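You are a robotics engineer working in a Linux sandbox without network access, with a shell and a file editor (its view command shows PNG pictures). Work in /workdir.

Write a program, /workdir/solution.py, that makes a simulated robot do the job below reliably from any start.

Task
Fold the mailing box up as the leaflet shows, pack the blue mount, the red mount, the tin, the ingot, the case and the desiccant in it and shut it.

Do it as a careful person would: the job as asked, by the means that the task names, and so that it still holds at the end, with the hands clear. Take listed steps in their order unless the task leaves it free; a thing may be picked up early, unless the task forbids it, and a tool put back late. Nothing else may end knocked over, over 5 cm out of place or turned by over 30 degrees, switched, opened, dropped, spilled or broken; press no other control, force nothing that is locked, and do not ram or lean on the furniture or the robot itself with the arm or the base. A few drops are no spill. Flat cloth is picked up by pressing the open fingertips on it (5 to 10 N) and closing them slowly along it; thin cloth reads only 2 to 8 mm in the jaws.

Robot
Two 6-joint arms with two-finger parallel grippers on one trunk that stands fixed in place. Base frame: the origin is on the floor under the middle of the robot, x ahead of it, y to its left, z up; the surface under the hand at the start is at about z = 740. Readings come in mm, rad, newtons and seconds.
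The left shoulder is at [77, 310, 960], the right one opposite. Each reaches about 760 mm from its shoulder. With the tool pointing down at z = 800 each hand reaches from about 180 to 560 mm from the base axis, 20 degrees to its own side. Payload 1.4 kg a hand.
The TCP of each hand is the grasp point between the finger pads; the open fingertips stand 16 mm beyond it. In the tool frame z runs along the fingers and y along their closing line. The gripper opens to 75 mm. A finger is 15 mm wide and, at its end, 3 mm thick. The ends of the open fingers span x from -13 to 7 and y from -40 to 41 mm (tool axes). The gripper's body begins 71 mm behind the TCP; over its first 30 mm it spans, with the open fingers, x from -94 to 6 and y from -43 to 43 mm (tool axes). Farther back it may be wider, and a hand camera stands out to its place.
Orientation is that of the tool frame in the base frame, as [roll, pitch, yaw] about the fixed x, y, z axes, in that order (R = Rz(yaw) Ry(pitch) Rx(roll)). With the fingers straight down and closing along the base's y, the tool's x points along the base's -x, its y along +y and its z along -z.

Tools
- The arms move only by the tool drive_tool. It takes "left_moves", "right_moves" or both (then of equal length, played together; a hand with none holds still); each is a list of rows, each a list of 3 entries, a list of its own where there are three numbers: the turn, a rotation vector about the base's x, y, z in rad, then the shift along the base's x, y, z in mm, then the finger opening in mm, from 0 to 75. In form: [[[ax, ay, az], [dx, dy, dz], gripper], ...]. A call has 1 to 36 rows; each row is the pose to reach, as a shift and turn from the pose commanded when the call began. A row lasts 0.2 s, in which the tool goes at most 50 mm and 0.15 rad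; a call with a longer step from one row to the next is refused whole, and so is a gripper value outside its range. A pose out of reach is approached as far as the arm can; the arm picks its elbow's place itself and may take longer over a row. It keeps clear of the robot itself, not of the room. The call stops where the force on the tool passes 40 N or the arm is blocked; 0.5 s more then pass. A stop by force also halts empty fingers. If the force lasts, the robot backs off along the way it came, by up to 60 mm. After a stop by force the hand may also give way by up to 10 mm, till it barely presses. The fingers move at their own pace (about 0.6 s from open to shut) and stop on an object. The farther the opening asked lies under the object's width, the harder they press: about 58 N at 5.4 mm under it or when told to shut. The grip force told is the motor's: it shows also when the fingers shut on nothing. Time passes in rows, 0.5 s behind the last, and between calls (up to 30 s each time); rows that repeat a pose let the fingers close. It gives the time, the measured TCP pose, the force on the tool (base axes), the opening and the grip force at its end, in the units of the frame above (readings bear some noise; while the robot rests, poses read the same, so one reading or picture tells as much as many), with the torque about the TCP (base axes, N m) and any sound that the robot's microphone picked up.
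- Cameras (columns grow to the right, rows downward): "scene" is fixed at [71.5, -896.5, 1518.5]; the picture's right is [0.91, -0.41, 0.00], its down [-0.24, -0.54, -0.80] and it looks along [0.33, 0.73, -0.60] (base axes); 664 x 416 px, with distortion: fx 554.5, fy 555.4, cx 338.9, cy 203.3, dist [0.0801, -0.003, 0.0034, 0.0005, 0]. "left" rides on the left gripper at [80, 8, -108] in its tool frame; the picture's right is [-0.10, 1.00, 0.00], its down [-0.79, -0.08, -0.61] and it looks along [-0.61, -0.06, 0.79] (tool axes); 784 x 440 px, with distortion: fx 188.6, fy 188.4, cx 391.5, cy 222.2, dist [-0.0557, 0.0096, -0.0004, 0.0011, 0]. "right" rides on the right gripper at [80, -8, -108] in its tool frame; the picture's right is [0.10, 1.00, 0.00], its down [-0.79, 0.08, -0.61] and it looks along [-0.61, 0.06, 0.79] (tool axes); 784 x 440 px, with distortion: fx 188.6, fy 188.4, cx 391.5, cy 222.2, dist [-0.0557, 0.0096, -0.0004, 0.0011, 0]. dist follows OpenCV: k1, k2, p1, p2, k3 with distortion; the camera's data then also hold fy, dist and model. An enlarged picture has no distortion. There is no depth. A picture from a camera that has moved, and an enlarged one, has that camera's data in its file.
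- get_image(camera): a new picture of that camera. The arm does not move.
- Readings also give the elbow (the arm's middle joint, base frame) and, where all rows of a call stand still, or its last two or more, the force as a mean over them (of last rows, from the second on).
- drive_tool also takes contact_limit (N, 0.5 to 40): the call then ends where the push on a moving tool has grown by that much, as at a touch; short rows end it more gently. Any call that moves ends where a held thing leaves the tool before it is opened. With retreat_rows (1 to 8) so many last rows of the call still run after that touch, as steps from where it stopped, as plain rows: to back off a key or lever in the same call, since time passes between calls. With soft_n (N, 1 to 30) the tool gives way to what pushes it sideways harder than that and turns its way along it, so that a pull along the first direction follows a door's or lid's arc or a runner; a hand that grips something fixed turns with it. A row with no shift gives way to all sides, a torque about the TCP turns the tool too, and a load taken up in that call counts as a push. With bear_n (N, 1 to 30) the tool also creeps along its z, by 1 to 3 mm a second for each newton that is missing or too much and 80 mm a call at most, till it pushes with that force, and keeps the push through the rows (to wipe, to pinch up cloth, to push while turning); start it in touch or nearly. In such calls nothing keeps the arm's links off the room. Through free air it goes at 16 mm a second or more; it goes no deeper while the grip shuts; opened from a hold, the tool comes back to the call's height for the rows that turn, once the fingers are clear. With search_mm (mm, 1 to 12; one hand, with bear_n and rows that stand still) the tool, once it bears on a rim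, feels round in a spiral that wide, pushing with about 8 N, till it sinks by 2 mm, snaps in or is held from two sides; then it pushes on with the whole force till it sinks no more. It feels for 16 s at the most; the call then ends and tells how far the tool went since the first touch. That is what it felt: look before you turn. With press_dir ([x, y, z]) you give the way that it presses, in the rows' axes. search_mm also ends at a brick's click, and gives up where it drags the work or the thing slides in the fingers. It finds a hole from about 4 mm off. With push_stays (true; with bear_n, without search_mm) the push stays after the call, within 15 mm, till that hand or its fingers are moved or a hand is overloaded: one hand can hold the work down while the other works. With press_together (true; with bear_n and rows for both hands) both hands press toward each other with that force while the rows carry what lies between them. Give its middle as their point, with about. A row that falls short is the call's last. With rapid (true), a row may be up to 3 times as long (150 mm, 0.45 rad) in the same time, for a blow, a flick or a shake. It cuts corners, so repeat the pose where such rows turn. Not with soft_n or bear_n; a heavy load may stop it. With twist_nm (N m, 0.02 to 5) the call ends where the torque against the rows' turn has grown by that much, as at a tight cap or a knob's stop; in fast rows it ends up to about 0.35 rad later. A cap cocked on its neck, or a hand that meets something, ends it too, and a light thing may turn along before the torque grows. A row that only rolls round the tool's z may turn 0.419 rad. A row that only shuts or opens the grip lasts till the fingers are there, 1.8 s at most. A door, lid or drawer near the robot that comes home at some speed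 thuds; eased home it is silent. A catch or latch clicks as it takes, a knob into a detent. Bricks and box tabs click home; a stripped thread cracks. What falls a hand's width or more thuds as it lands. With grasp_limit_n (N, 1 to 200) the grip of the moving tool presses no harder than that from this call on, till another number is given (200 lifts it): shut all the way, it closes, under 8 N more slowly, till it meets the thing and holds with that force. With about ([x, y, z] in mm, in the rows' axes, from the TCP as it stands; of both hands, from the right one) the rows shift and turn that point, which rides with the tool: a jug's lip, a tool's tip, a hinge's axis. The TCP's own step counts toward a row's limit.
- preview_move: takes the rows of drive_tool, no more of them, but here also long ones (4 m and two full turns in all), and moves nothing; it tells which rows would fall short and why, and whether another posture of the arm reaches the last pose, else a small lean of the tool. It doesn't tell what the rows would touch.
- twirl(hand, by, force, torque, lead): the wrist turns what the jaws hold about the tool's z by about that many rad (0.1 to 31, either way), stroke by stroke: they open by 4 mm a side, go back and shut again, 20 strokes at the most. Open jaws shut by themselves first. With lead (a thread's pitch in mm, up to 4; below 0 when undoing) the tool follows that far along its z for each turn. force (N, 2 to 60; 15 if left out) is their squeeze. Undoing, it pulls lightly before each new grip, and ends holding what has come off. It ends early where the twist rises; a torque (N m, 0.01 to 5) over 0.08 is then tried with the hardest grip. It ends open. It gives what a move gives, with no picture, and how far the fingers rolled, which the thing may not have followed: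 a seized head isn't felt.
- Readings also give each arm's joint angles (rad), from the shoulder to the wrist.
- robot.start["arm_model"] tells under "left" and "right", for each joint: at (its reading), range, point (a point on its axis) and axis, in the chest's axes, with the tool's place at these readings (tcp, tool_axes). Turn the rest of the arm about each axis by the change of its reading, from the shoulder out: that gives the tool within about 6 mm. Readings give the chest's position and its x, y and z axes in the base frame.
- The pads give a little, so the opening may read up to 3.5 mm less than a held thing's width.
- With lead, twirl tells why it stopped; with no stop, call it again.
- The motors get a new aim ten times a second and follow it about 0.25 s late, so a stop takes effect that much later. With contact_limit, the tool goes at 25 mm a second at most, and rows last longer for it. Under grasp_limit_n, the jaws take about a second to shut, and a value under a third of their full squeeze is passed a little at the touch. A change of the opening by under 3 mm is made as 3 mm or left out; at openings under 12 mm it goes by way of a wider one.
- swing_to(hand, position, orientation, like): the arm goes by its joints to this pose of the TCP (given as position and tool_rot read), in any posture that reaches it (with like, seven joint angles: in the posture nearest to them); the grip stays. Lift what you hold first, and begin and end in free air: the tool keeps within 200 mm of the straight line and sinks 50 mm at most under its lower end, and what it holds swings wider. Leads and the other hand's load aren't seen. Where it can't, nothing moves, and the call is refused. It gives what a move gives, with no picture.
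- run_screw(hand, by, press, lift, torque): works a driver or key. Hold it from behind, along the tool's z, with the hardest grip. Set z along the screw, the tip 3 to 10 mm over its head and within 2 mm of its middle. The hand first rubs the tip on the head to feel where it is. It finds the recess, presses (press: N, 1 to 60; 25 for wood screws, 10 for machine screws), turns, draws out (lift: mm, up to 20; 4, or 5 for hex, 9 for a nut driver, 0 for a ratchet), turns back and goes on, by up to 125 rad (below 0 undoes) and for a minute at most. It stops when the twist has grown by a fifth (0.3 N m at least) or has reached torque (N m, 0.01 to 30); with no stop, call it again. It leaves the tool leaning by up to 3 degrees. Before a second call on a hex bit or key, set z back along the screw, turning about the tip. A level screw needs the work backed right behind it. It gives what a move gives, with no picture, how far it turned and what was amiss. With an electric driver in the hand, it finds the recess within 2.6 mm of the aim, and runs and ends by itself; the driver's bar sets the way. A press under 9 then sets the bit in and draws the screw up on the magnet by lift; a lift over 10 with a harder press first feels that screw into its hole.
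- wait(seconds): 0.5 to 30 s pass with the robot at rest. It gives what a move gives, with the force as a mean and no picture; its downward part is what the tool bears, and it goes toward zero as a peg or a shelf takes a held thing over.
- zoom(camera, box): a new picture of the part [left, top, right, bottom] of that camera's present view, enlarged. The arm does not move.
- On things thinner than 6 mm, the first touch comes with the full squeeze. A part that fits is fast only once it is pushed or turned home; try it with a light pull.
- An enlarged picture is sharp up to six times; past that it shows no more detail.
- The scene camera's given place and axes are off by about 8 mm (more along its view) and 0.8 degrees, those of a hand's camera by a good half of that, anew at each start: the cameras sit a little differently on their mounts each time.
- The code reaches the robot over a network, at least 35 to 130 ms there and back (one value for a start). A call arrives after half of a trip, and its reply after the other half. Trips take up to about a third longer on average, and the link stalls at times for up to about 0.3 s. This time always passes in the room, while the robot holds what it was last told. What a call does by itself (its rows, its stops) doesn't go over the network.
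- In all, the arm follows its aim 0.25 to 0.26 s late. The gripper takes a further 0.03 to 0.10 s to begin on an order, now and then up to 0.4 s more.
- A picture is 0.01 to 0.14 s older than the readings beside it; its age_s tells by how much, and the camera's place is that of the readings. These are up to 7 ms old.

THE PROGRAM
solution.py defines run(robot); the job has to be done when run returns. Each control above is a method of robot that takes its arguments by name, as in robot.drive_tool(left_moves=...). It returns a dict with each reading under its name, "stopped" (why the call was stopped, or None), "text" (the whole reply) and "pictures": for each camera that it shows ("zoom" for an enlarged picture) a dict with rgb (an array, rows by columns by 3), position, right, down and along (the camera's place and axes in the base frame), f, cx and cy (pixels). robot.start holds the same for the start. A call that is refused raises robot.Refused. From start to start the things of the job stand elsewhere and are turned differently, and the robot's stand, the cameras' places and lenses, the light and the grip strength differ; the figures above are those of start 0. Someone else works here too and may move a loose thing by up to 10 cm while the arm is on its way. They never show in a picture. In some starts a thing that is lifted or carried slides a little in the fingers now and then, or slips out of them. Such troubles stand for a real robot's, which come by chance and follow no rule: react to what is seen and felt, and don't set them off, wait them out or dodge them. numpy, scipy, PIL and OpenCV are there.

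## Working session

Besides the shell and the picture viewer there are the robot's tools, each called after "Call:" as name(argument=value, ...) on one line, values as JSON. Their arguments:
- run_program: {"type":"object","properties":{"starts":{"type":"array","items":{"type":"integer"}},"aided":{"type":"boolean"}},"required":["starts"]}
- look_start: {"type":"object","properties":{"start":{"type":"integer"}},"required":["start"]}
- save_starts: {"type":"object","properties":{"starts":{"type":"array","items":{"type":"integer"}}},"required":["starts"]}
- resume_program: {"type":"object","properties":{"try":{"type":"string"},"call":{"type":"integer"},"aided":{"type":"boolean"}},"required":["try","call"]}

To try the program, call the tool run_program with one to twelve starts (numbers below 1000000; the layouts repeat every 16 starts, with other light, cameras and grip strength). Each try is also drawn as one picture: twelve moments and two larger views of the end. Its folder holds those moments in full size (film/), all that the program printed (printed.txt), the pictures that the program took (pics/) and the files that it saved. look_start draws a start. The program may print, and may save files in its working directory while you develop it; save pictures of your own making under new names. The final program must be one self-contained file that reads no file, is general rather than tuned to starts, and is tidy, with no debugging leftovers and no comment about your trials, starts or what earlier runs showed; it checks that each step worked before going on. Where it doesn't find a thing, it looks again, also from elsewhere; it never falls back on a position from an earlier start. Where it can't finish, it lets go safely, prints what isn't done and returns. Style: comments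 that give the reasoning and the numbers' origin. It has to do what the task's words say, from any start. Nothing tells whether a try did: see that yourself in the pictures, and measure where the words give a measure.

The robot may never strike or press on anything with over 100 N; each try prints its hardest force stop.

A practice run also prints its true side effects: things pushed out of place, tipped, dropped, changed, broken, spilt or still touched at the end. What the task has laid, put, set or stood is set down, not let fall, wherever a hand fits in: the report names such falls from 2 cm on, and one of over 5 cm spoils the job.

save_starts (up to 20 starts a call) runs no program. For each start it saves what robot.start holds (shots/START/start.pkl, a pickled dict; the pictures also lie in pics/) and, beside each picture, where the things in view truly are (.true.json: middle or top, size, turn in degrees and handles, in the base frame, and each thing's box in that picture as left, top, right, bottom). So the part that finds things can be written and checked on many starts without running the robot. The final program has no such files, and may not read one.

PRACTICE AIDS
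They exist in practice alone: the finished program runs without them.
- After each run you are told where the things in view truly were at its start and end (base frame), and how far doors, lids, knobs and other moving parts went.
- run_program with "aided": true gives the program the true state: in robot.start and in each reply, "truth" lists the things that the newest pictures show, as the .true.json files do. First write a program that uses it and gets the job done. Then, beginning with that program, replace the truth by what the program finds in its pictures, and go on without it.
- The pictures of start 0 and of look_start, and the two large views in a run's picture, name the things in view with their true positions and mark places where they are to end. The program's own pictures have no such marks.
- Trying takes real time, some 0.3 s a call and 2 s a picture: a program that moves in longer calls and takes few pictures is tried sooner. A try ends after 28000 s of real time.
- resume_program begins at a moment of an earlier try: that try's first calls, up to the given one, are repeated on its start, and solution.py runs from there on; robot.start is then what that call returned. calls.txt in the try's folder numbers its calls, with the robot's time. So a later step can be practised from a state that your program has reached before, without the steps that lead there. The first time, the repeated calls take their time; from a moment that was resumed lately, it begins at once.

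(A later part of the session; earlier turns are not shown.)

```bash
cd /workdir && cat dev/steps.py dev/prim.py; cat dev/bench.py dev/exp.py dev/cfg.py dev/lg.sh dev/mv.sh dev/off.py dev/draw.py
```

```text
from prim import *
def park(g,h):
    s=1 if h=='left' else -1
    M=g.real(h);up=M.copy();up[2,3]=max(M[2,3],900)
    g.go(**{h:[g.aim(h,up),T(ori(180),[330,s*330,950])]})
def relean(g,n,along,out,slant,flip,top,before=None,after=None,wait=6,h='left'):
    p=edge(n)[0];a0=min(90,g.st['ang'][n]+4);grab(g,h,n,along,out,slant,flip)
    at=lambda a,d=0:frame(n,{n:a})@pinch(n,along,out+d,slant,flip)
    if before is not None: carry(g,h,at(a0),before)
    g.mv(h,[at(a) for a in np.linspace(a0,top,5)],F=[0,0,-2],rad=.08);g.wait(wait);g.rep(h);g.look(p,60,'leaned')
    rest=(top-13)/1.5
    g.mv(h,[at(a) for a in np.linspace(top,rest,5)[1:]],F=[0,0,-1],rad=.1)
    if after is not None: carry(g,h,at(rest),after)
    g.mv(h,at(rest),o=25,hold=1);g.mv(h,at(rest,60));g.look(p,60,'released');g.setB()
def front_ears(g):
    for sd,u,R in (('near',60,ori(180,45,-85)),('far',-60,ori(155,45,-100))):
        hold(g,'right',u,-165,R);ear(g,'left',sd,'front',147);unhold(g)
def front_tilt(g):
    h='left';at=grab(g,h,'near side',-35,22,32,1);carry(g,h,at(),Bof(400,170));tilt(g,h,at,-1,55);carry(g,h,at(),Bof(400,135))
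    g.mv(h,at(),o=25,hold=1);g.mv(h,at(60));g.look((0,-60,20),110,'released');g.setB()
def prefold(g,h='right',flip=1,sl=-14):
    at=lambda w,f,d=0:frame('inner wall',{'front wall':w,'inner wall':f})@pinch('inner wall',0,18+d,sl,flip)
    L=lambda tag:g.look((0,-110,30),70,tag)
    if at(24,20)[0,0]>0: flip=-flip
    g.mv(h,at(24,20,70),o=32);g.mv(h,at(24,20),mm=20);g.mv(h,at(24,20),o=0,hold=3);g.rep(h)
    g.mv(h,[at(w,f) for w,f in ((12,40),(3,60),(0,85),(0,108))],F=[[0,0,-2],[0,0,-4],[0,0,-5],[0,0,-5]],rad=.1);g.wait(4);L('folded')
    g.mv(h,[at(25,70),at(50,52)],rad=.1);g.wait(3);L('raised')
    g.mv(h,at(26,60));g.mv(h,at(26,60),o=24,hold=1);g.mv(h,at(26,60,50));L('released')
def rollover(g,h='right'):
    L=lambda tag:g.look((0,-90,40),70,tag)
    S=rod([0,1,0],rad(-8));trail=lambda o:TIP+[0,-o/2,0]
    def P(v,z,l,o): return put(S@ori(180,l,-90),[0,v,z],trail(o))
    g.mv(h,T(p=[0,-70,40])@g.inbox(h),o=42);g.mv(h,[P(-215,70,48,42),P(-205,12,48,42)])
    W=((-160,15,48,42,1,0),(-120,27,48,42,1.5,0),(-93,36,45,42,1.5,-1),(-91,36,25,42,0,-2))
    g.mv(h,[P(*w[:4]) for w in W],F=[[0,*w[4:]] for w in W],mm=8,rad=.05);L('over')
def front_roll(g,h='right'):
    L=lambda tag:g.look((0,-90,50),70,tag)
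    S=rod([0,1,0],rad(-8));lead=lambda o:TIP+[0,o/2,0]
    def P(v,z,l,o): return put(S@ori(180,l,-90),[0,v,z],lead(o))
    g.mv(h,[P(-215,90,30,4),P(-205,25,30,4)],o=4)
    W=((-160,28,30,4,1,0),(-135,50,25,20,2,0),(-105,68,15,36,3,0),(-92,73,8,36,3,0))
    g.mv(h,[P(*w[:4]) for w in W],F=[[0,*w[4:]] for w in W],o=[w[3] for w in W],pt=lead(36),mm=10,rad=.05);g.rep(h,lead(36));L('up')
    for ph,F,r in ((15,6,26),(30,7,27),(50,7,28),(70,7,30),(90,7,33)):
        c,s=np.cos(rad(ph)),np.sin(rad(ph));o=36
        g.mv(h,P(-86.6+r*s-4*c,49.6+r*c+1.5*s,5,o),F=[0,F*c,-F*s],pt=lead(o),mm=6,hold=2);g.rep(h,lead(o));L((ph,F))
    for v,z,o,fv,fz in ((-55,50,38,-2.5,-7),(-54,45,38,-2,-11),(-55,38,35,-1,-14),(-58,28,31,0,-14),(-62,18,27,0,-10)):
        g.mv(h,P(v,z,0,o),F=[0,fv,fz],pt=lead(o),o=[o],mm=6,rad=.05,hold=2);g.rep(h,lead(o),app(g.inbox(h),lead(-o)));L((v,z,o))
        if app(g.inbox(h),lead(o))[2]<15: break
    g.mv(h,put(S@ori(180),[0,-83,6]),o=[8],F=[0,0,-6],mm=3,hold=3);g.rep(h);L('shut')
    g.go(gr=25,hold=3);g.mv(h,put(S@ori(180),[0,-83,80]))
    unhold(g,120);R=ori(270,8,-130)
    g.mv(h,put(R,[0,-83,80]),o=50);g.mv(h,put(R,[0,-82,60]))
    for F in (3,10,20): g.mv(h,put(R,[0,-82,52]),F=[0,0,-F],mm=8,hold=2)
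    g.mv(h,put(R,[0,-82,52]),F=[0,0,-2]);g.mv(h,put(R,[0,-82,90]));L('off')
FW=put(rod([0,1,0],rad(-8))@ori(180),[0,-83.3,22])
def grip_front(g,h='right'):
    g.mv(h,T(p=[0,0,60])@FW,o=35);g.mv(h,FW,mm=20);g.mv(h,FW,o=0,hold=3);g.mv(h,FW,F=[0,0,-5]);g.rep(h)
def free_front(g,h='right'):
    g.mv(h,FW);g.mv(h,FW,o=35,hold=2);g.mv(h,T(p=[0,0,60])@FW)
def stopper(g,h='right'):
    R=ori(270,45,-95);g.mv(h,put(R,[0,-125,70]),o=70);g.mv(h,put(R,[0,-115,18]));g.mv(h,put(R,[0,-94.5,18]),mm=8);g.rep(h)
def unstop(g,h='right'):
    R=ori(270,45,-95);g.mv(h,[put(R,[0,-120,25]),put(ori(230,20,-90),[-20,-300,140])])
def back_tilt(g,h='left'):
    g.mv(h,put(ori(150),[50,50,130]));at=grab(g,h,'far side',45,24,-24,-1);tilt(g,h,at,1,84,back=47)
    g.mv(h,tiltT(1,47)@at(),o=25,hold=1);g.mv(h,tiltT(1,47)@at(60));g.look((0,100,60),130,'released');g.setB()
def raise_flat(g,n,flip,along,L,h='left',sl=0):
    for k in range(4):
        th=g.st['ang'].get(n,0)
        if th>=22: break
        fork(g,h,n,flip,along,30,L=L,th=max(th,0))
    vpinch(g,h,n,flip,along,g.st['ang'][n],L,sl)
def Lof(x,y,yaw=0): return Bof(x,y,yaw)@T(p=[0,-215,0])
def lidlean(g,h,name,flip,along,top,wait=6,before=None,after=None,sl=0,back=27):
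    p,e,t=edge(name);r=app(g.inbox(h),TIP)[2]-1.5
    at=lambda a,r=r,b=0:frame(name,{name:a,'back wall':b})@pinch(name,along,r,sl,flip)
    if before is not None: carry(g,h,at(90),before)
    g.mv(h,[at(a) for a in np.linspace(90,top,5)],F=[0,0,-2],rad=.08);g.wait(wait);g.rep(h);g.look(p,60,'leaned')
    rest=(top-13)/1.5
    g.mv(h,[at(a) for a in np.linspace(top,rest,5)[1:]],F=[0,0,-1],rad=.1)
    if after is not None: carry(g,h,at(rest),after)
    g.mv(h,[at(rest,b=b) for b in np.linspace(0,back,4)],rad=.08)
    g.mv(h,at(rest,b=back),o=25,hold=1);g.mv(h,at(rest,70,back));g.look(p,130,'released');g.setB()
SIZE={'blue mount':(40,40,18),'red mount':(40,40,18),'tin':(48,48,20),'ingot':(50,28,17),'case':(56,36,19),'desiccant':(38,38,22)}
def hand_at(h,p,az):
    """tool with x toward az (world), leaning toward its base as far as the reach asks"""
    b=np.array([60,300 if h=='left' else -300]);d=b-p[:2];l=np.clip((np.linalg.norm(d)-440)/5.5,0,45)
    return T(ori(az,l,np.degrees(np.arctan2(d[1],d[0]))),p)
def pack1(g,n,u,v,h='right'):
    t=g.truth[n];c=np.array(t['centre'],float);c[2]=740+20;L,W,Hh=SIZE[n]
    b=np.degrees(np.arctan2(-300-c[1],60-c[0]))%360
    az=b if L==W else b+(t['yaw']-b+90)%180-90
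    M=hand_at(h,c,az);M=M@T(p=[0,0,0]);up=T(p=[0,0,100])
    g.go(**{h:g.aim(h,up@M)},gr=min(75,W+24));g.go(**{h:g.aim(h,M)},mm=20);g.go(gr=0,hold=4,grasp_limit_n=25);g.rep(h)
    g.go(**{h:g.aim(h,up@M)},mm=25)
    d=app(g.B,[u,v,23]);yaw=np.degrees(np.arctan2(g.B[1,0],g.B[0,0]))
    want=yaw+(270 if abs(az-b)>45 else 180)
    N=T(rod([0,0,1],rad((np.degrees(np.arctan2(-300-d[1],60-d[0]))-b))),d)@T(M[:3,:3]) if L!=W else hand_at(h,d,np.degrees(np.arctan2(-300-d[1],60-d[0])))
    g.go(**{h:g.aim(h,up@N)});g.go(**{h:g.aim(h,N)},mm=15);g.go(gr=W+10,hold=3);g.go(**{h:g.aim(h,up@N)},mm=25);g.look((0,0,20),130,n)
def lidang(A): return {'back wall':min(A,90),'lid':max(0,A-90)}
def lidpush(A,o=60,back=14,bw=90,dn=0):
    a={'back wall':min(A,bw),'lid':max(0,A-bw)};p=app(frame('lid',a),[0,297.6-back,dn])
    l=np.interp(A,[30,90,120,180],[35,20,15,0])
    return put(rod([0,1,0],rad(-15))@ori(180,l,90),p,TIP+[0,o/2,0])
def lidpress(A,o=0,back=40):
    return put(rod([0,1,0],rad(-15))@ori(180,30,90),app(frame('lid',lidang(A)),[0,297.6-back,0]),TIP+[0,o/2,0])
def flapat(al,ga,r=26,o=26,lean=62,bw=88):
    F=frame('flap',{'back wall':bw,'lid':180-al-bw,'flap':ga});pt=TIP+[0,o/2+3,0]
    return put(ori(180,lean,-90),app(F,[0,297.6+r,0]),pt),F[:3,2],pt
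def servo(g,n=1,gain=1,mm=6,**W):
    for _ in range(n):
        C={}
        for h,P in W.items():
            M=g.aim(h,g.B@P);A=g.at(h);C[h]=lerp(A,M,gain)@inv(A)@g.cmd[h]
        g.go(**C,mm=mm,rad=.05)
def flapat(al,ga,r=26,o=56,lean=30,bw=87):
    F=frame('flap',{'back wall':bw,'lid':180-al-bw,'flap':ga});pt=TIP+[0,-o/2,0]
    return put(rod([0,1,0],rad(-8))@ori(180,lean,-90),app(F,[0,297.6+r,0]),pt),F[:3,2],pt
from rig import *
from box import *
from c7 import true,KP,jac,ori
from cam import proj
rad=np.radians
def app(M,P): return np.asarray(P,float)@M[:3,:3].T+M[:3,3]
TIP=np.array([-1,0,16.])
def put(R,p,pt=TIP): return T(R,p)@T(p=-np.asarray(pt,float))
class G(Rig):
    def __init__(s,robot,frm=None):
        super().__init__(robot,frm)
        if not frm:
            s.st['sc']={k:v for k,v in robot.start['pictures']['scene'].items() if k!='rgb'};s.st['ang']={};s.setB()
    @property
    def B(s): return s.st['B']
    def setB(s):
        t=s.truth['mailing box'];s.st['B']=T(rod([0,0,1],rad(t['yaw'])),[*t['centre'][:2],740])@T(p=[0,-86.6*(1-np.sqrt(1-min(1,max(0,t['centre'][2]-741.5)/86.6)**2)),0]);s.keep()
    def real(s,h): return true(s,h,s.at(h),s.q(h))
    def aim(s,h,Gw,F=None,pt=TIP,q=None):
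        k=s.kin[h];M=Gw;q=s.q(h) if q is None else q
        for _ in range(3):
            q,e=k.ik(M,q);M=M@inv(true(s,h,M,q))@Gw
        if e>1: s.say('UNREACH',h,app(inv(s.B)@Gw,TIP),round(e),np.degrees(q))
        if F is not None: M=k.fk(q+jac(k,q,pt).T@F/KP)@inv(k.fk(q))@M
        return M
    def mv(s,h,P,F=None,pt=TIP,o=None,**kw):
        """P: pose(s) in the box frame, F in the box frame"""
        P=P if isinstance(P,list) else [P]
        Fs=F if isinstance(F,list) and np.ndim(F)==2 else [F]*len(P)
        W=[s.aim(h,s.B@p,None if f is None else s.B[:3,:3]@np.asarray(f,float),pt) for p,f in zip(P,Fs)]
        return s.go(**{h:W,'g'+h[0]:o},**kw)
    def inbox(s,h): return inv(s.B)@s.real(h)
    def rep(s,h,pt=TIP,*a): s.say('    tip',h,app(s.inbox(h),pt),'o',s.r[h+'_opening'],'grip',s.r[h+'_grip_force'],*a)
    def wait(s,t): return s.call('wait',seconds=t)
    def look(s,p=(0,0,20),w=90,tag=''):
        c=proj(s.st['sc'],app(s.B,p));c=np.clip(c,[w,w*.62],[663-w,415-w*.62]);s.zoom('scene',[c[0]-w,c[1]-w*.62,c[0]+w,c[1]+w*.62])
        old=dict(s.st['ang']);now={n:s.now[t]['now'] for n,t in TRUE.items() if t in s.now};s.st['ang'].update(now);s.keep()
        b=s.truth['mailing box'];s.say('   ',tag,{k:v for k,v in now.items() if abs(v-old.get(k,0))>1},[int(c) for c in b['centre']],b['yaw'])
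def edge(name):
    _,p,e,_=PAN[name];e=np.array([*e,0.]);return np.array([*p,0.]),e,np.abs(np.cross(e,Z))
def leanR(name,phi,flip,sl=0): return (frame(name,{name:90+phi})@pinch(name,0,0,sl,flip))[:3,:3]
def fork(g,h,name,flip,along,top,P=24,sq=10,lean=4,L=48.5,gap=5,th=0,hold=10):
    """one cycle; th: the angle the panel has now"""
    p,e,t=edge(name);R0=leanR(name,-lean,flip);sg=np.sign(R0[:,1]@e)
    inner=lambda o:TIP+[0,-sg*o/2,0]
    piv=p+t*along+e*(L*np.cos(rad(th))+gap-75)+[0,0,3];o=75
    g.mv(h,put(R0,piv+[0,0,25+L*np.sin(rad(th))],inner(o)),o=o)
    g.mv(h,put(R0,piv,inner(o)),F=[0,0,-2],pt=inner(o),mm=12)
    g.mv(h,put(R0,piv,inner(o)),F=[0,0,-P],pt=inner(o),mm=10,rad=.03);g.rep(h,inner(o),app(g.inbox(h),inner(-o)))
    w=99
    for k in range(5):
        w0=w;r=g.go(**{h:g.cmd[h],'g'+h[0]:0},hold=8 if k==0 else 0,grasp_limit_n=sq);w=r[h+'_opening'];g.rep(h,inner(w),app(g.inbox(h),inner(-w)))
        if w0-w<1: break
    piv=piv+e*(75-w)/2
    r=g.mv(h,[put(leanR(name,f,flip),piv,inner(w)) for f in np.linspace(-lean,top,5)[1:]],F=[0,0,-P],pt=inner(w),hold=hold,rad=.08);w=r[h+'_opening'];g.rep(h,inner(w),app(g.inbox(h),inner(-w)))
    g.look(p+e*24,60,f'{top}')
    g.mv(h,put(leanR(name,top,flip),piv,inner(w)),F=[0,0,-3],pt=inner(w),o=75,hold=2,grasp_limit_n=200)
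    g.mv(h,put(leanR(name,top/2,flip),piv+[0,0,50],inner(w)));g.look(p+e*24,60,'released');g.setB()
def vpinch(g,h,name,flip,along,th,L=48.5,sl=0):
    p,e,t=edge(name);R=leanR(name,0,flip,sl);c=L*np.cos(rad(th));o=c+16;at=lambda u,z:put(R,p+t*along+e*u+[0,0,z])
    g.mv(h,at(c/2,L*np.sin(rad(th))+20),o=o)
    g.mv(h,at(c/2,3),F=[0,0,-2],mm=12);g.rep(h)
    s0=L*np.sin(rad(th))-1.5
    ws=[c,c*.75,c*.5,c*.3];ths=[np.arctan2(s0,w) for w in ws]
    W=[at(L*np.cos(a)-w/2,L*np.sin(a)+1.5-s0-1) for a,w in zip(ths,ws)];zz=W[-1][2,3]
    last=at(8,L*np.sin(ths[-1])+1.5-s0+2)
    g.mv(h,W+[last,last,last],o=[o]+ws+[0,0],hold=3);g.rep(h);g.look(p,60,'pinched')
def Bof(x,y,yaw=0): return T(rod([0,0,1],rad(yaw)),[x,y,740])
def carry(g,h,P,B):
    """P: the pinch in the box frame"""
    B0=g.B;g.go(**{h:[g.aim(h,lerp(B0,B,t)@P) for t in (.25,.5,.75,1)]},mm=15,rad=.06);g.st['B']=B;g.keep()
def lean(g,h,name,flip,along,top,wait=6,before=None,after=None,sl=0,up=75):
    p,e,t=edge(name);r=app(g.inbox(h),TIP)[2]-1.5
    at=lambda a,r=r:frame(name,{name:a})@pinch(name,along,r,sl,flip)
    if before is not None: carry(g,h,at(90),before)
    g.mv(h,[at(a) for a in np.linspace(90,top,5)],F=[0,0,-2],rad=.08);g.wait(wait);g.rep(h);g.look(p,60,'leaned')
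    rest=(top-13)/1.5
    g.mv(h,[at(a) for a in np.linspace(top,rest,5)[1:]],F=[0,0,-1],rad=.1)
    if after is not None: carry(g,h,at(rest),after)
    g.mv(h,at(rest),o=25,hold=1);g.mv(h,at(rest,up));g.look(p,60,'released');g.setB()
def hold(g,h,u,v,R,P=8,o=0,up=70,z=3):
    g.mv(h,put(R,[u,v,z+up]),o=o);g.mv(h,put(R,[u,v,z+12]));g.mv(h,put(R,[u,v,z]),F=[0,0,-2],mm=8);g.mv(h,put(R,[u,v,z]),F=[0,0,-P],mm=10);g.rep(h)
    g.st['hold']=(h,u,v,R,z);g.keep()
def unhold(g,up=70):
    h,u,v,R,z=g.st['hold'];g.mv(h,put(R,[u,v,z]),F=[0,0,-1]);g.mv(h,put(R,[u,v,z+up]))
def ear(g,h,sd,m,top,a0=20,wait=5):
    n=f'{sd} {m} ear';su=1 if sd=='far' else -1;flip=1 if m=='front' else -1
    s=min(86,g.st['ang'][sd+' side']+5)
    at=lambda a,dz=0:T(p=[0,0,dz])@frame(n,{sd+' side':s,n:a})@pinch(n,su*5,42,su*90,flip)
    pre=T(p=(at(0)-at(a0))[:3,3]*.7)
    g.mv(h,pre@at(a0,70),o=36);g.mv(h,pre@at(a0),mm=20);g.rep(h)
    g.mv(h,at(a0),o=0,hold=3);g.rep(h);g.look(edge(n)[0]*[.8,1,0],60,'pinched')
    g.mv(h,[at(a) for a in np.linspace(a0,top,9)[1:]],rad=.14);g.wait(wait);g.look(edge(n)[0]*[.8,1,0],60,'turned')
    rest=(top-13)/1.5
    g.mv(h,[at(a) for a in np.linspace(top,rest,4)[1:]],rad=.14)
    g.mv(h,at(rest),o=20,hold=1);g.mv(h,at(rest,70));g.look(edge(n)[0]*[.8,1,0],60,'released');g.setB()
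def tiltT(sv,a):
    R=rod([1,0,0],rad(-sv*a));p=np.array([0,sv*86.6,1.5]);return T(R,p-R@p)
def grab(g,h,n,along,out,slant,flip,o=30,a=None):
    a=min(90,g.st['ang'][n]+4) if a is None else a
    at=lambda d=0:frame(n,{n:a})@pinch(n,along,out+d,slant,flip)
    g.mv(h,at(60),o=o);g.mv(h,at(),mm=20);g.mv(h,at(),o=0,hold=3);g.rep(h);return at
def tilt(g,h,at,sv,top,wait=4,back=0):
    g.mv(h,[tiltT(sv,a)@at() for a in np.linspace(0,top,7)],F=[0,0,-2],rad=.08);g.wait(wait);g.rep(h);g.look((0,sv*60,60),110,'tilted')
    g.mv(h,[tiltT(sv,a)@at() for a in np.linspace(top,back,5)[1:]],rad=.1)
from main import *
import main
def snap(job,tag):
    r=job.rig.call('zoom',camera='left',box=[312,205,472,295]);t={t['name']:t for t in r.get('truth',[])}
    main.say('SNAP',tag,'o',job.left.width,{n[12:]:x['now'] for n,x in t.items() if abs(x.get('now',0))>.7})
def fork2(job,name,along,flip,N=24,sq=10,P=0,l0=-4.5,top=30,rad=.08,shut=None,gap=4):
    rig, arm, panel = job.rig, job.left, PANELS[name]
    angle = max(job.box.angles[name], 0)
    def R(lean): return (folded(name, {name: 90 + lean}) @ pinch(name, 0, 0, 0, flip))[:3, :3]
    s=np.sign(R(0)[:,1]@panel.out);inner=finger(-s*37.5)
    pivot=panel.hinge+along*panel.along+(panel.length*cos(angle)+gap-75)*panel.out+1.5*Z
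    job.approach(arm,put(R(l0),pivot+(15+panel.length*sin(angle))*Z,inner),75)
    F=-N*Z-P*panel.out
    rig.move(arm,[put(R(l0),pivot,inner)]*2,push=[-2*Z,-2*Z],point=inner,mm=8)
    rig.move(arm,put(R(l0),pivot-gap/2*panel.out,inner),push=F,point=inner,mm=10,rad=.04)
    shut=shut or panel.length-4
    rig.grip(arm,shut,0,grasp_limit_n=sq)
    inner=finger(-s*arm.width/2);w0=arm.width
    rig.move(arm,put(R(top),pivot,inner),push=F,point=inner,rad=rad);w1=arm.width
    rig.wait(2)
    w=arm.width;inner=finger(-s*w/2)
    rig.move(arm,put(R(top),pivot,inner),push=-8*Z,point=inner)
    rig.move(arm,put(R(top/2),pivot+3*Z,finger(-s*37.5)),75,grasp_limit_n=200)
    rig.move(arm,put(R(top/2),pivot+50*Z,finger(-s*37.5)))
    main.say('FORK2',name,N,sq,P,l0,'w',w0,w1,w)
def goto(job,x,y=187):
    for _ in range(5):
        d=np.array([x,y,0])-job.box.place*(1,1,0)
        if np.linalg.norm(d)<18: break
        drag(job,d*1.2);job.look()
def twice(job):
    for p in ((400,150,185,180,8,180),(480,120,185,180,8,180),(380,260,150,230,8,180)):
        job.rest(job.left);job.travel(job.left,stance(*p))
        for k in range(2):
            v=job.view(job.left);b=Box(job.box.pose);track([v],b,[]);job.rig.wait(1)
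def trial(*V):
    def bench(job):
        k=int(job.right.errors[0]*1000)%len(V) if not hasattr(job,'k') else job.k
        for i,(name,flip,x) in enumerate((('far side',-1,372),('far wing',1,355),('near side',1,425),('near wing',-1,425))):
            goto(job,x)
            try: fork2(job,name,10,flip,**V[(i+k)%len(V)])
            except Failed:
                job.let_go();resync(job.rig,job.left);main.say('FORK2',name,V[(i+k)%len(V)])
            job.look(name,middle=(0,20 if 'side' in name else 150))
    return bench
def resync(rig,arm):
    M=arm.command
    r=rig.call('swing_to',hand=arm.name,position=M[:3,3].tolist(),orientation=Rotation.from_matrix(M[:3,:3]).as_euler('xyz').tolist())
    main.say('RESYNC',arm.reading[:3,3]-M[:3,3])
"""dev harness: logs, checkpoints, truth comparison"""
import sys,os,glob,pickle,time,traceback,inspect
import main
from main import *
from draw import draw
np.set_printoptions(precision=1,suppress=True,linewidth=200)
import cfg
LOG=open('log.txt','w');N=[0];T={};NOW={};TM=[0]
def say(*a): print(f'[{N[0]} {TM[0]:.0f}s]',*a,file=LOG,flush=True)
main.say=say
def who():
    f=sys._getframe(2);o=[]
    while f and len(o)<2:
        if f.f_code.co_filename.endswith('main.py') and f.f_code.co_name not in('call','play','move','swing','grip','steer','view','wait','travel','approach','rise','clamp','<listcomp>'): o.append(f.f_code.co_name+(f':{f.f_lineno}' if not o else ''))
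        f=f.f_back
    return '<'.join(o)
TRUE={n:'mailing box '+n.replace('near','left').replace('far','right').replace('wing','lid wing').replace('flap','lid flap') for n in HINGES}
_call=Rig.call
def call(s,name,**k):
    r=_call(s,name,**k);N[0]+=1;TM[0]=r.get('t',TM[0])
    if 'truth' in r and r.get('pictures'):
        for t in r['truth']: T[t['name']]=t;NOW[t['name']]=t
    if name=='drive_tool':
        a=s.left if 'left_moves' in k else s.right
        ex=[l for l in r['text'].split('\n') if not l.startswith(('t:','left_','right_','chest','left joints','right joints'))]
        say('   ',who(),a.name[0],'tip',s.tip(a),'lag',s.tip(a)-apply(inv(s.frame)@a.pose(a.aim),TIP),'o',a.width,'F',r[a.name+'_contact_force'],'m',round(a.margin(a.joints)),r['stopped'] or '',*[e[:200] for e in ex])
        if cfg.FILM and any(w in who() for w in cfg.FILM): film(s)
    return r
Rig.call=call
SC={}
def film(s,p=(0,0,20),w=110):
    if not SC: return
    v=SC['v'];c=v.project(apply(s.frame,p)[None])[0][0];c=np.clip(c,[w,w*.62],[663-w,415-w*.62])
    r=s.robot.zoom(camera='scene',box=[int(x) for x in(c[0]-w,c[1]-w*.62,c[0]+w,c[1]+w*.62)]);N[0]+=1
    t={t['name']:t for t in r.get('truth',[])};b=t.get('mailing box',{})
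    say('      film',{n:t[m]['now'] for n,m in TRUE.items() if m in t and abs(t[m]['now'])>1},b.get('centre'),b.get('yaw'))
_track=main.track
def track(views,box,hinges):
    d=pickle.dumps(([(v.picture,v.pose) for v in views],box.pose,dict(box.angles),hinges,dict(NOW)))
    t0=time.process_time();p0=box.place;ok=_track(views,box,hinges);b=NOW.get('mailing box')
    err={n:(round(box.angles[n]),NOW[m]['now']) for n,m in TRUE.items() if m in NOW and (n in hinges or abs(box.angles[n]-NOW[m]['now'])>3)}
    e=box.place-[*b['centre'][:2],b['yaw']] if b else np.zeros(3)
    say('LOOK',who(),ok,box.place,'moved',box.place-p0,'err',e,'ev',np.array(evidence(views,box)),err or {n:round(box.angles[n]) for n in hinges},f'{time.process_time()-t0:.1f}s')
    os.makedirs('looks',exist_ok=True);open(f'looks/{N[0]:04d}.pkl','wb').write(d);NOW.clear()
    return ok
main.track=track
_vi=View.__init__
def vi(s,p,pose): _vi(s,p,pose);s.picture=p
View.__init__=vi
def wrapf(name,after):
    f=getattr(main,name)
    def g(*a,**k):
        r=f(*a,**k);after(r,*a,**k);return r
    setattr(main,name,g)
wrapf('fit_arm',lambda r,arm,box,s,d,n,f=None: f is not None and say('FIT',arm.name,r,arm.errors,box.place))
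wrapf('measure_room',lambda r,job,v: say('ROOM',job.near,job.far,job.leaflet_end,job.offset))
def itemerr(job): return [(i.name[:4],i.pose[:2,3]-T[i.name]['centre'][:2] if i.name in T else i.pose[:2,3],*([] if i.round or i.name not in T else [round(wrap(heading(i.pose[:3,0])-T[i.name]['yaw'],180))])) for i in job.items if i.pose is not None]
wrapf('survey',lambda r,job: say('SURVEY',*itemerr(job)))
wrapf('spy',lambda r,job,item,t: say('SPY',r,[e for e in itemerr(job) if e[0]==item.name[:4]]))
wrapf('transfer',lambda r,job,item,g: say('TRANSFER',item.name,r,item.pose[:3,3]))
_lg=Job.let_go
def lg(s): say('LETGO',repr(sys.exc_info()[1]),[f.name+':'+str(f.lineno) for f in traceback.extract_tb(sys.exc_info()[2])][1:]);film(s.rig);_lg(s)
Job.let_go=lg
wrapf('fork',lambda r,job,n,*a: say('FORK',n))
def key(r): return f"{r['t']:.1f}_{r['left_position'][0]:.0f}_{r['right_position'][1]:.0f}"
def run(robot):
    first=0
    if robot.start['t']==0:
        job=Job(robot);p=robot.start['pictures']['scene'];SC['v']=View(p,camera_pose(p));SC['v'].picture=None
    else:
        c=[pickle.load(open(f,'rb')) for f in glob.glob('/workdir/runs/*/ck_*.pkl') if abs(float(f.split('_')[-1][:-4])-robot.start['t'])<cfg.TOL]
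        d=min(c,key=lambda d:np.abs(d[0].left.reading[:3,3]-robot.start['left_position']).sum()+np.abs(d[0].right.reading[:3,3]-robot.start['right_position']).sum()+abs(d[5]-robot.start['t']))
        job,name,N[0],sc,t,TM[0]=d;SC.update(sc);T.update(t);job.rig.robot=robot;first=[s.__name__ for s in STEPS].index(name) if name!='end' else len(STEPS)
        for it,new in zip(job.items,make_items()): it.slot=new.slot
    steps=cfg.steps(main,STEPS,first)
    try:
        for i,step in enumerate(steps+[None]):
            name=step.__name__ if step else (STEPS[STEPS.index(steps[-1])+1].__name__ if steps[-1] in STEPS[:-1] else cfg.NEXT)
            job.rig.robot=None;pickle.dump((job,name,N[0],SC,T,TM[0]),open(f'ck_{name}_{N[0]}_{TM[0]:.1f}.pkl','wb'));job.rig.robot=robot
            say('STEP',name,f'cpu {time.process_time():.0f}')
            if step: step(job)
        say('DONE')
    except Exception as e:
        say('FAILED',repr(e),*traceback.format_tb(e.__traceback__)[-4:] if not isinstance(e,Failed) else [f.name+':'+str(f.lineno) for f in traceback.extract_tb(e.__traceback__)]);film(job.rig)
FILM=[]
TOL=2
NEXT='fold_far_side'
def steps(m,S,first):
    import bench
    return [m.gauge,bench.twice,bench.trial(dict(N=24,sq=10,P=0),dict(N=24,sq=14,P=8),dict(N=24,sq=18,P=12),dict(N=18,sq=12,P=8))]
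#!/bin/bash
# lg.sh RUN [from-step] [width]
for r in /workdir/runs/$1*; do echo "== $(basename $r)"; grep -v '\]     ' $r/log.txt | sed -n "/STEP ${2:-}/,\$p" | sed 's/look:[0-9]*<[a-z_<>]* //; s/array//g; s/  */ /g' | cut -c1-${3:-190}; done
#!/bin/bash
awk -v a=$2 -v b=$3 '{n=substr($1,2)+0} n>=a&&n<=b' /workdir/runs/$1/log.txt | grep '\]     ' | sed 's/  */ /g; s/<stand_up//; s/<act//; s/stops so far.*//' | cut -c1-${4:-150}
import sys,glob,pickle,json
sys.path.insert(0,'/workdir/dev')
import main
from main import *
from draw import *
np.set_printoptions(precision=1,suppress=True,linewidth=200)
def ck(run,name): return pickle.load(open(sorted(glob.glob(f'/workdir/runs/{run}/ck_{name}*.pkl'))[-1],'rb'))
def pic(f):
    p=json.load(open(f[:-4]+'.json'));p['rgb']=cv2.imread(f)[...,::-1];return p
def view_of(arm,f):
    p=pic(f);M=camera_pose(p)@inv(arm.mount);e=arm.errors;arm.errors=0*e;q,m=arm.solve(M);arm.errors=e
    return View(p,arm.eye(q))
from main import *
def draw(view,box,reach=1.5,s=2,txt=''):
    im=cv2.resize(np.clip(view.rgb[...,::-1],0,255).astype(np.uint8),None,fx=s,fy=s,interpolation=cv2.INTER_LINEAR)
    P,o,a,_=box.edges(view.pose[:3,3])
    if len(P):
        px,ac,off,h,vis=view.steps(P,o,a,reach)
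        for p,hh,v in zip(px,h,vis):
            if np.abs(p).max()<3000: cv2.circle(im,tuple(np.round((p+.5)*s-.5).astype(int).tolist()),1+(s>1),(255,0,0) if not v else (0,255,0) if hh>STEP else (0,0,255),-1)
    cv2.putText(im,txt,(4,18*s),0,.55*s,(0,255,255),s);return im
def sheet(ims,cols,w=None,f='/workdir/tmp/m0.png'):
    if w: ims=[cv2.resize(i,(w,int(w*ims[0].shape[0]/ims[0].shape[1])),interpolation=cv2.INTER_AREA) for i in ims]
    ims=list(ims)
    while len(ims)%cols: ims.append(ims[0]*0)
    cv2.imwrite(f,np.vstack([np.hstack(ims[i:i+cols]) for i in range(0,len(ims),cols)]))
```

View /workdir/start0/pics/000_scene.png

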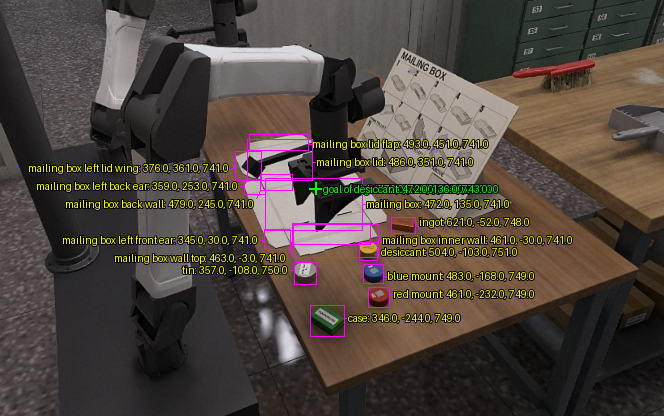

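```bash
cd /workdir && dev/lg.sh 066 twice 170 | head -120
```

```text
== 066_start20
[51 78s] STEP twice cpu 6
[54 83s] LOOK True [420.3 175.1 -2.7] moved [ 1. -0.6 -0.4] err [ 1.3 -8.9 -0.7] ev [287.9 289. ] {} 0.0s
[56 85s] LOOK True [420.4 174.3 -2.6] moved [ 1.1 -1.4 -0.3] err [ 1.4 -9.7 -0.6] ev [287. 288.] {} 0.0s
[60 92s] LOOK True [418.1 173. -2.4] moved [-1.2 -2.7 -0.1] err [ -0.9 -11. -0.4] ev [197. 197.] {} 0.1s
[62 94s] LOOK True [418. 172.7 -2.4] moved [-1.3 -3. -0.1] err [ -1. -11.3 -0.4] ev [197. 197.] {} 0.0s
[66 102s] LOOK True [418.9 174.1 -2.7] moved [-0.4 -1.6 -0.4] err [-0.1 -9.9 -0.7] ev [220.5 267. ] {} 0.0s
[68 103s] LOOK True [418.6 174. -2.8] moved [-0.6 -1.7 -0.5] err [ -0.4 -10. -0.8] ev [220.1 267. ] {} 0.0s
[69 105s] STEP bench cpu 6
[76 115s] LOOK look:875 True [390.5 180.6 -4.7] moved [28. -8.6 -2.4] err [ 0.5 -9.4 -0.7] ev [240.2 241. ] {} 0.0s
[83 123s] LOOK look:875 True [375.8 185.4 -5.7] moved [ 7.5 -2.8 -1. ] err [-2.2 -7.6 -0.7] ev [215. 215.] {} 0.0s
[89 140s] LETGO Failed('the left hand stopped: stopped in row 8 (left hand): the arm was blocked (hand on something outside); the commanded pose is now the measured one')
[93 143s] RESYNC [-2.7 0.7 -3.4]
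[93 143s] FORK2 far side {'N': 18, 'sq': 12, 'P': 8}
[95 146s] LOOK look:875 True [362. 184.4 -6.4] moved [-13.8 -1. -0.7] err [ -2. -10.6 -0.4] ev [182. 182.] {'far side': (7, 6.0)} 0.1s
[105 169s] FORK2 far wing 24 10 0 -4.5 w 63.1 38.1 36.6
[107 172s] LOOK look:875 True [362.6 187.8 -6.3] moved [0.5 3.4 0. ] err [-1.4 -7.2 -1.3] ev [198. 198.] {'far wing': (-1, 0.6)} 0.1s
[114 181s] LOOK look:875 True [403.2 182.4 -2.8] moved [-34.3 -4.5 3.5] err [-0.8 -9.6 -0.8] ev [174. 174.] {} 0.0s
[121 190s] LOOK look:875 True [420.6 183.1 -1.7] moved [-8.8 -4.8 1.2] err [-0.4 -9.9 -0.7] ev [184. 184.] {} 0.0s
[131 210s] FORK2 near side 24 14 8 -4.5 w 65.0 58.6 58.6
[133 213s] LOOK look:875 True [423.9 181.4 -0.9] moved [ 3.3 -1.7 0.7] err [ -1.1 -11.6 0.1] ev [211. 211.] {'near side': (1, 21.2)} 0.1s
[143 234s] FORK2 near wing 24 18 12 -4.5 w 61.8 36.3 36.4
[145 237s] LOOK look:875 True [477. 185.5 1.3] moved [53.1 4.1 2.3] err [ 0. -10.5 -0.7] ev [259. 267.] {'near side': (1, 21.2), 'near wing': (4, 1.0)} 0.4s
[145 237s] STEP fold_far_side cpu 8
[145 237s] DONE
== 066_start25
[51 83s] STEP twice cpu 6
[54 88s] LOOK True [387.7 110. 8.2] moved [-1.2 -0.2 -0.1] err [13.7 3. 1.2] ev [217. 217.] {} 0.0s
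[56 90s] LOOK True [387.5 110.1 8. ] moved [-1.4 -0.1 -0.2] err [13.5 3.1 1. ] ev [216. 216.] {} 0.0s
[60 97s] LOOK True [388.5 108.7 7.8] moved [-0.4 -1.5 -0.5] err [14.5 1.7 0.8] ev [163. 163.] {} 0.0s
[62 99s] LOOK True [388.2 108.5 7.9] moved [-0.7 -1.7 -0.4] err [14.2 1.5 0.9] ev [163. 163.] {} 0.0s
[66 107s] LOOK True [387.4 110.3 7.6] moved [-1.5 0.1 -0.6] err [13.4 3.3 0.6] ev [213. 213.] {} 0.0s
[68 109s] LOOK True [386.2 110.5 7.5] moved [-2.7 0.3 -0.7] err [12.2 3.5 0.5] ev [213. 213.] {} 0.0s
[69 111s] STEP bench cpu 7
[76 121s] LOOK look:875 True [374.5 154.6 8.2] moved [ 5.9 -47.7 -0. ] err [12.5 1.6 1.2] ev [210. 210.] {} 0.0s
[83 130s] LOOK look:875 True [373.3 172.2 8.2] moved [ 1.8 -21.3 0. ] err [13.3 2.2 0.2] ev [209. 209.] {} 0.0s
[89 147s] LETGO Failed('the left hand stopped: stopped in row 8 (left hand): the arm was blocked (hand on something outside); the commanded pose is now the measured one')
[93 150s] RESYNC [-3.8 1.1 -3.7]
[93 150s] FORK2 far side {'N': 24, 'sq': 18, 'P': 12}
[95 154s] LOOK look:875 True [358.7 171.2 6.8] moved [-14.6 -1. -1.4] err [11.7 0.2 0.8] ev [181. 181.] {'far side': (11, 10.7)} 0.1s
[101 172s] LETGO Failed('the left hand stopped: stopped in row 8 (left hand): the arm was blocked (hand on something outside); the commanded pose is now the measured one'
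[105 176s] RESYNC [-2.9 -2.3 -3.1]
[105 176s] FORK2 far wing {'N': 18, 'sq': 12, 'P': 8}
[107 180s] LOOK look:875 True [355.8 171.9 7.8] moved [-2.9 0.7 0.9] err [12.8 2.9 0.8] ev [196. 196.] {'far wing': (2, 2.2)} 0.1s
[114 189s] LOOK look:875 True [382. 174.8 9.6] moved [-56.8 -15.2 1.8] err [13. 1.8 0.6] ev [158. 158.] {} 0.2s
[121 199s] LOOK look:875 True [408.1 178.7 11.7] moved [-25.5 -10.7 2.1] err [14.1 1.7 0.7] ev [173. 173.] {} 0.0s
[128 208s] LOOK look:875 True [416.4 182.6 12.4] moved [-12. -6.1 0.7] err [13.4 1.6 0.4] ev [179. 179.] {'far back ear': (3, 0.1)} 0.0s
[138 229s] FORK2 near side 24 10 0 -4.5 w 68.0 42.9 42.9
[140 232s] LOOK look:875 True [417. 181.3 12.7] moved [ 0.6 -1.2 0.3] err [14. 1.3 0.7] ev [180. 180.] {'near side': (3, 0.1), 'far back ear': (4, 0.1)} 0.1s
[145 240s] LETGO Failed('the left hand stopped: stopped in row 1 (left hand): the force on the tool passed its limit at 40 N (the readings are from after the stop); the c
[149 244s] RESYNC [-0.7 -0.7 -1.4]
[149 244s] FORK2 near wing {'N': 24, 'sq': 14, 'P': 8}
[151 248s] LOOK look:875 True [415.2 182.1 12.9] moved [-1.8 0.8 0.1] err [14.2 2.1 0.9] ev [206. 206.] {'near wing': (1, 0.6), 'far back ear': (3, 0.1)} 0.1s
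[151 248s] STEP fold_far_side cpu 9
[151 248s] DONE
== 066_start4
[51 81s] STEP twice cpu 6
[54 86s] LOOK True [418.6 174.6 -2.7] moved [ 0.6 -1.7 -0.5] err [-0.4 -9.4 -0.7] ev [253. 254.] {} 0.0s
[56 88s] LOOK True [419.1 174.2 -2.7] moved [ 1.1 -2. -0.5] err [ 0.1 -9.8 -0.7] ev [252.9 254. ] {} 0.1s
[60 96s] LOOK True [418. 173.6 -2.5] moved [ 0.1 -2.7 -0.2] err [ -1. -10.4 -0.5] ev [194. 194.] {} 0.0s
[62 97s] LOOK True [417.9 172.6 -2.4] moved [-0. -3.7 -0.2] err [ -1.1 -11.4 -0.4] ev [194. 194.] {} 0.0s
[66 105s] LOOK True [417.9 174.3 -2.7] moved [ 0. -2. -0.5] err [-1.1 -9.7 -0.7] ev [216.5 263. ] {} 0.0s
[68 107s] LOOK True [417.6 174.5 -2.8] moved [-0.3 -1.8 -0.6] err [-1.4 -9.5 -0.8] ev [216.4 263. ] {} 0.0s
[69 109s] STEP bench cpu 6
[76 120s] LOOK look:875 True [390.2 181.6 -4.6] moved [27.4 -7.5 -2.3] err [ 0.2 -8.4 -0.6] ev [234. 235.] {} 0.0s
[83 128s] LOOK look:875 True [375.5 183.8 -5.3] moved [ 7.1 -4.3 -0.8] err [-2.5 -8.2 -0.3] ev [209. 210.] {} 0.0s
[89 145s] LETGO Failed('the left hand stopped: stopped in row 8 (left hand): the force on the tool passed its limit at 40 N (the readings are from after the stop); the co
[93 149s] RESYNC [-2.8 -0.7 -3.4]
[93 149s] FORK2 far side {'N': 24, 'sq': 14, 'P': 8}
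[95 153s] LOOK look:875 True [372.6 182.6 -5.4] moved [-2.9 -1.1 -0.1] err [-3.4 -9.4 -0.4] ev [184. 184.] {'far side': (11, 10.7)} 0.1s
[102 161s] LOOK look:875 True [362.3 187.7 -6.8] moved [10.9 -0.1 -1.4] err [-1.7 -7.3 -0.8] ev [197. 197.] {} 0.0s
[108 180s] LETGO Failed('the left hand stopped: stopped in row 8 (left hand): the arm was blocked (hand on something outside); the commanded pose is now the measured one'
[112 183s] RESYNC [-3.1 -1.4 -4.6]
[112 183s] FORK2 far wing {'N': 24, 'sq': 18, 'P': 12}
[114 186s] LOOK look:875 True [342.3 185.5 -5. ] moved [-20.1 -2.2 1.8] err [-0.7 -6.5 -1. ] ev [175. 175.] {'far wing': (15, 15.4)} 0.1s
[121 196s] LOOK look:875 True [388. 182.4 -1.4] moved [-53.6 -4.9 3.5] err [-0. -8.6 -0.4] ev [165. 165.] {} 0.2s
[129 208s] LOOK look:875 True [409. 183.1 -0.1] moved [-23.5 -4.8 1.3] err [-2. -9.9 -0.1] ev [175. 175.] {} 0.0s
[139 229s] FORK2 near side 18 12 8 -4.5 w 64.5 45.8 45.8
[141 233s] LOOK look:875 True [429.9 179.2 0.6] moved [21. -3.9 0.8] err [ -1.1 -11.8 -0.4] ev [198. 198.] {'near side': (2, 0.4)} 0.1s
[151 256s] FORK2 near wing 24 10 0 -4.5 w 65.7 38.0 38.0
[153 260s] LOOK look:875 True [427.9 179.3 0.6] moved [-2. 0.1 -0. ] err [ -1.1 -11.7 -0.4] ev [193. 193.] {'near wing': (1, 3.9)} 0.1s
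[153 260s] STEP fold_far_side cpu 8
[153 260s] DONE
== 066_start9
[51 82s] STEP twice cpu 6
[54 86s] LOOK True [388.1 110.5 8.1] moved [-1.5 0.5 -0.1] err [14.1 3.5 1.1] ev [224. 224.] {} 0.0s
[56 88s] LOOK True [387.7 109.6 8.1] moved [-1.9 -0.3 -0.1] err [13.7 2.6 1.1] ev [224. 224.] {} 0.0s
[60 95s] LOOK True [388.3 108. 8. ] moved [-1.3 -2. -0.2] err [14.3 1. 1. ] ev [178. 178.] {} 0.0s
[62 97s] LOOK True [388.3 107.9 8. ] moved [-1.2 -2. -0.2] err [14.3 0.9 1. ] ev [178. 178.] {} 0.0s
[66 105s] LOOK True [388.1 110. 7.7] moved [-1.4 0.1 -0.5] err [14.1 3. 0.7] ev [217. 217.] {} 0.0s
[68 106s] LOOK True [388. 110. 7.6] moved [-1.6 0.1 -0.5] err [14. 3. 0.6] ev [217. 217.] {} 0.0s
[69 108s] STEP bench cpu 7
[76 119s] LOOK look:875 True [374.9 159.5 8.3] moved [ 6.4 -42.9 0.1] err [12.9 2.5 1.3] ev [213. 213.] {} 0.0s
[83 127s] LOOK look:875 True [373.4 176.2 8.6] moved [ 2. -16.3 0.3] err [13.4 2.2 0.6] ev [211. 211.] {} 0.1s
[89 144s] LETGO Failed('the left hand stopped: stopped in row 8 (left hand): the arm was blocked (hand on something outside); the commanded pose is now the measured one')
[93 148s] RESYNC [-2.6 1.2 -4.1]
[93 148s] FORK2 far side {'N': 24, 'sq': 18, 'P': 12}
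[95 151s] LOOK look:875 True [358.4 174.2 7.1] moved [-15. -2.1 -1.5] err [12.4 1.2 1.1] ev [183. 183.] {'far side': (12, 11.7)} 0.1s
[105 175s] FORK2 far wing 18 12 8 -4.5 w 58.4 43.7 35.2
[107 178s] LOOK look:875 True [352.2 174.3 8.4] moved [-6.2 0.2 1.2] err [14.2 2.3 1.4] ev [197. 197.] {'far wing': (15, 18.4)} 0.1s
[115 188s] LOOK look:875 True [392.5 176.3 11.2] moved [-47.1 -13.2 2.9] err [12.5 0.3 0.2] ev [163. 163.] {} 0.2s
[123 199s] LOOK look:875 True [414.9 182.4 12.8] moved [-16.7 -6.7 1.6] err [13.9 2.4 0.8] ev [179. 179.] {'far back ear': (3, 0.1)} 0.0s
[133 220s] FORK2 near side 24 10 0 -4.5 w 68.3 43.0 43.0
[135 222s] LOOK look:875 True [412.2 181.3 12.9] moved [-2.7 -1.1 0.1] err [14.2 1.3 0.9] ev [183. 183.] {'near side': (5, 3.5), 'far side': (15, 11.7), 'far back ear': (
[145 243s] FORK2 near wing 24 14 8 -4.5 w 63.7 55.2 55.0
[147 247s] LOOK look:875 True [413.6 179.7 12.1] moved [ 1.5 -1.6 -0.9] err [13.6 1.7 1.1] ev [210. 210.] {'near wing': (1, 27.1), 'far back ear': (3, 0.1)} 0.1s
[147 247s] STEP fold_far_side cpu 9
[147 247s] DONE
```

```bash
cd /workdir && dev/mv.sh 066_start4 78 92 220; ls runs | tail -20; cat runs/066_start4/printed.txt | head -40
```

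```text
[78 122s] drag:1257 l tip [ 1.3 2. 21.1] lag [1.3 2. 3.1] o 0.0 F [6.3, -1.1, 0.0] m 47 
[79 124s] drag:1258 l tip [0.9 2.7 3.2] lag [0.9 2.6 0.2] o 0.0 F [-6.5, 2.5, 3.5] m 50 
[80 125s] drag:1260 l tip [-28.2 7.6 3.3] lag [-5.9 2.9 0.3] o 0.0 F [5.5, -1.9, 2.7] m 52 
[81 127s] drag:1261 l tip [-27.7 7.5 31.7] lag [ 0.5 -0. -1.5] o 0.0 F [2.2, -1.3, -2.8] m 46 
[82 128s] look:872 l tip [ 48.9 20.7 183.3] lag [-1. -3.3 -1.7] o 0.0 F [-2.5, -0.2, -2.7] m 22 
[84 132s] l tip [112.6 14. 32.5] lag [1.3 4. 1.9] o 75.0 F [6.6, -2.3, -0.9] m 26 
[85 133s] l tip [112.7 12.1 18.4] lag [1.3 2.1 3.3] o 75.0 F [1.9, -0.6, 0.9] m 29 
[86 135s] l tip [114.5 11.8 5.2] lag [3.1 1.8 5.2] o 74.9 F [1.6, 0.8, 4.1] m 31 
[87 137s] l tip [107.7 10.1 -0.2] lag [-1.6 0.1 -0.3] o 74.9 F [5.2, -1.3, 23.3] m 32 
[88 143s] l tip [113.1 9.3 -1.7] lag [ 3.7 -0.7 -1.7] o 58.1 F [2.6, 0.7, 22.1] m 33 
[89 145s] l tip [119.2 12.2 20.5] lag [20. 2.2 3. ] o 53.0 F [1.3, 0.1, 0.6] m 44 stopped in row 8 (left hand): the force on the tool passed its limit at 40 N (the readings are from after the stop); the commanded pose is
[90 145s] film {'far side': 10.7} [378.0, 192.0, 741.0] -5.0
[91 146s] let_go:851 l tip [116.5 10. 20.1] lag [-2.7 -2.2 -0.4] o 69.0 F [0.3, 1.3, 2.0] m 43 
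[92 148s] let_go:852 l tip [83. 9.1 48.3] lag [-13.7 -1.7 -12.2] o 69.2 F [2.3, -0.4, -1.1] m 44 
060_start14
060_start7
061_start1
061_start14
061_start6
061_start8
062_start1
062_start14
062_start6
062_start8
063_start1
063_start14
063_start6
063_start8
064_start7
065_start7
066_start20
066_start25
066_start4
066_start9
```

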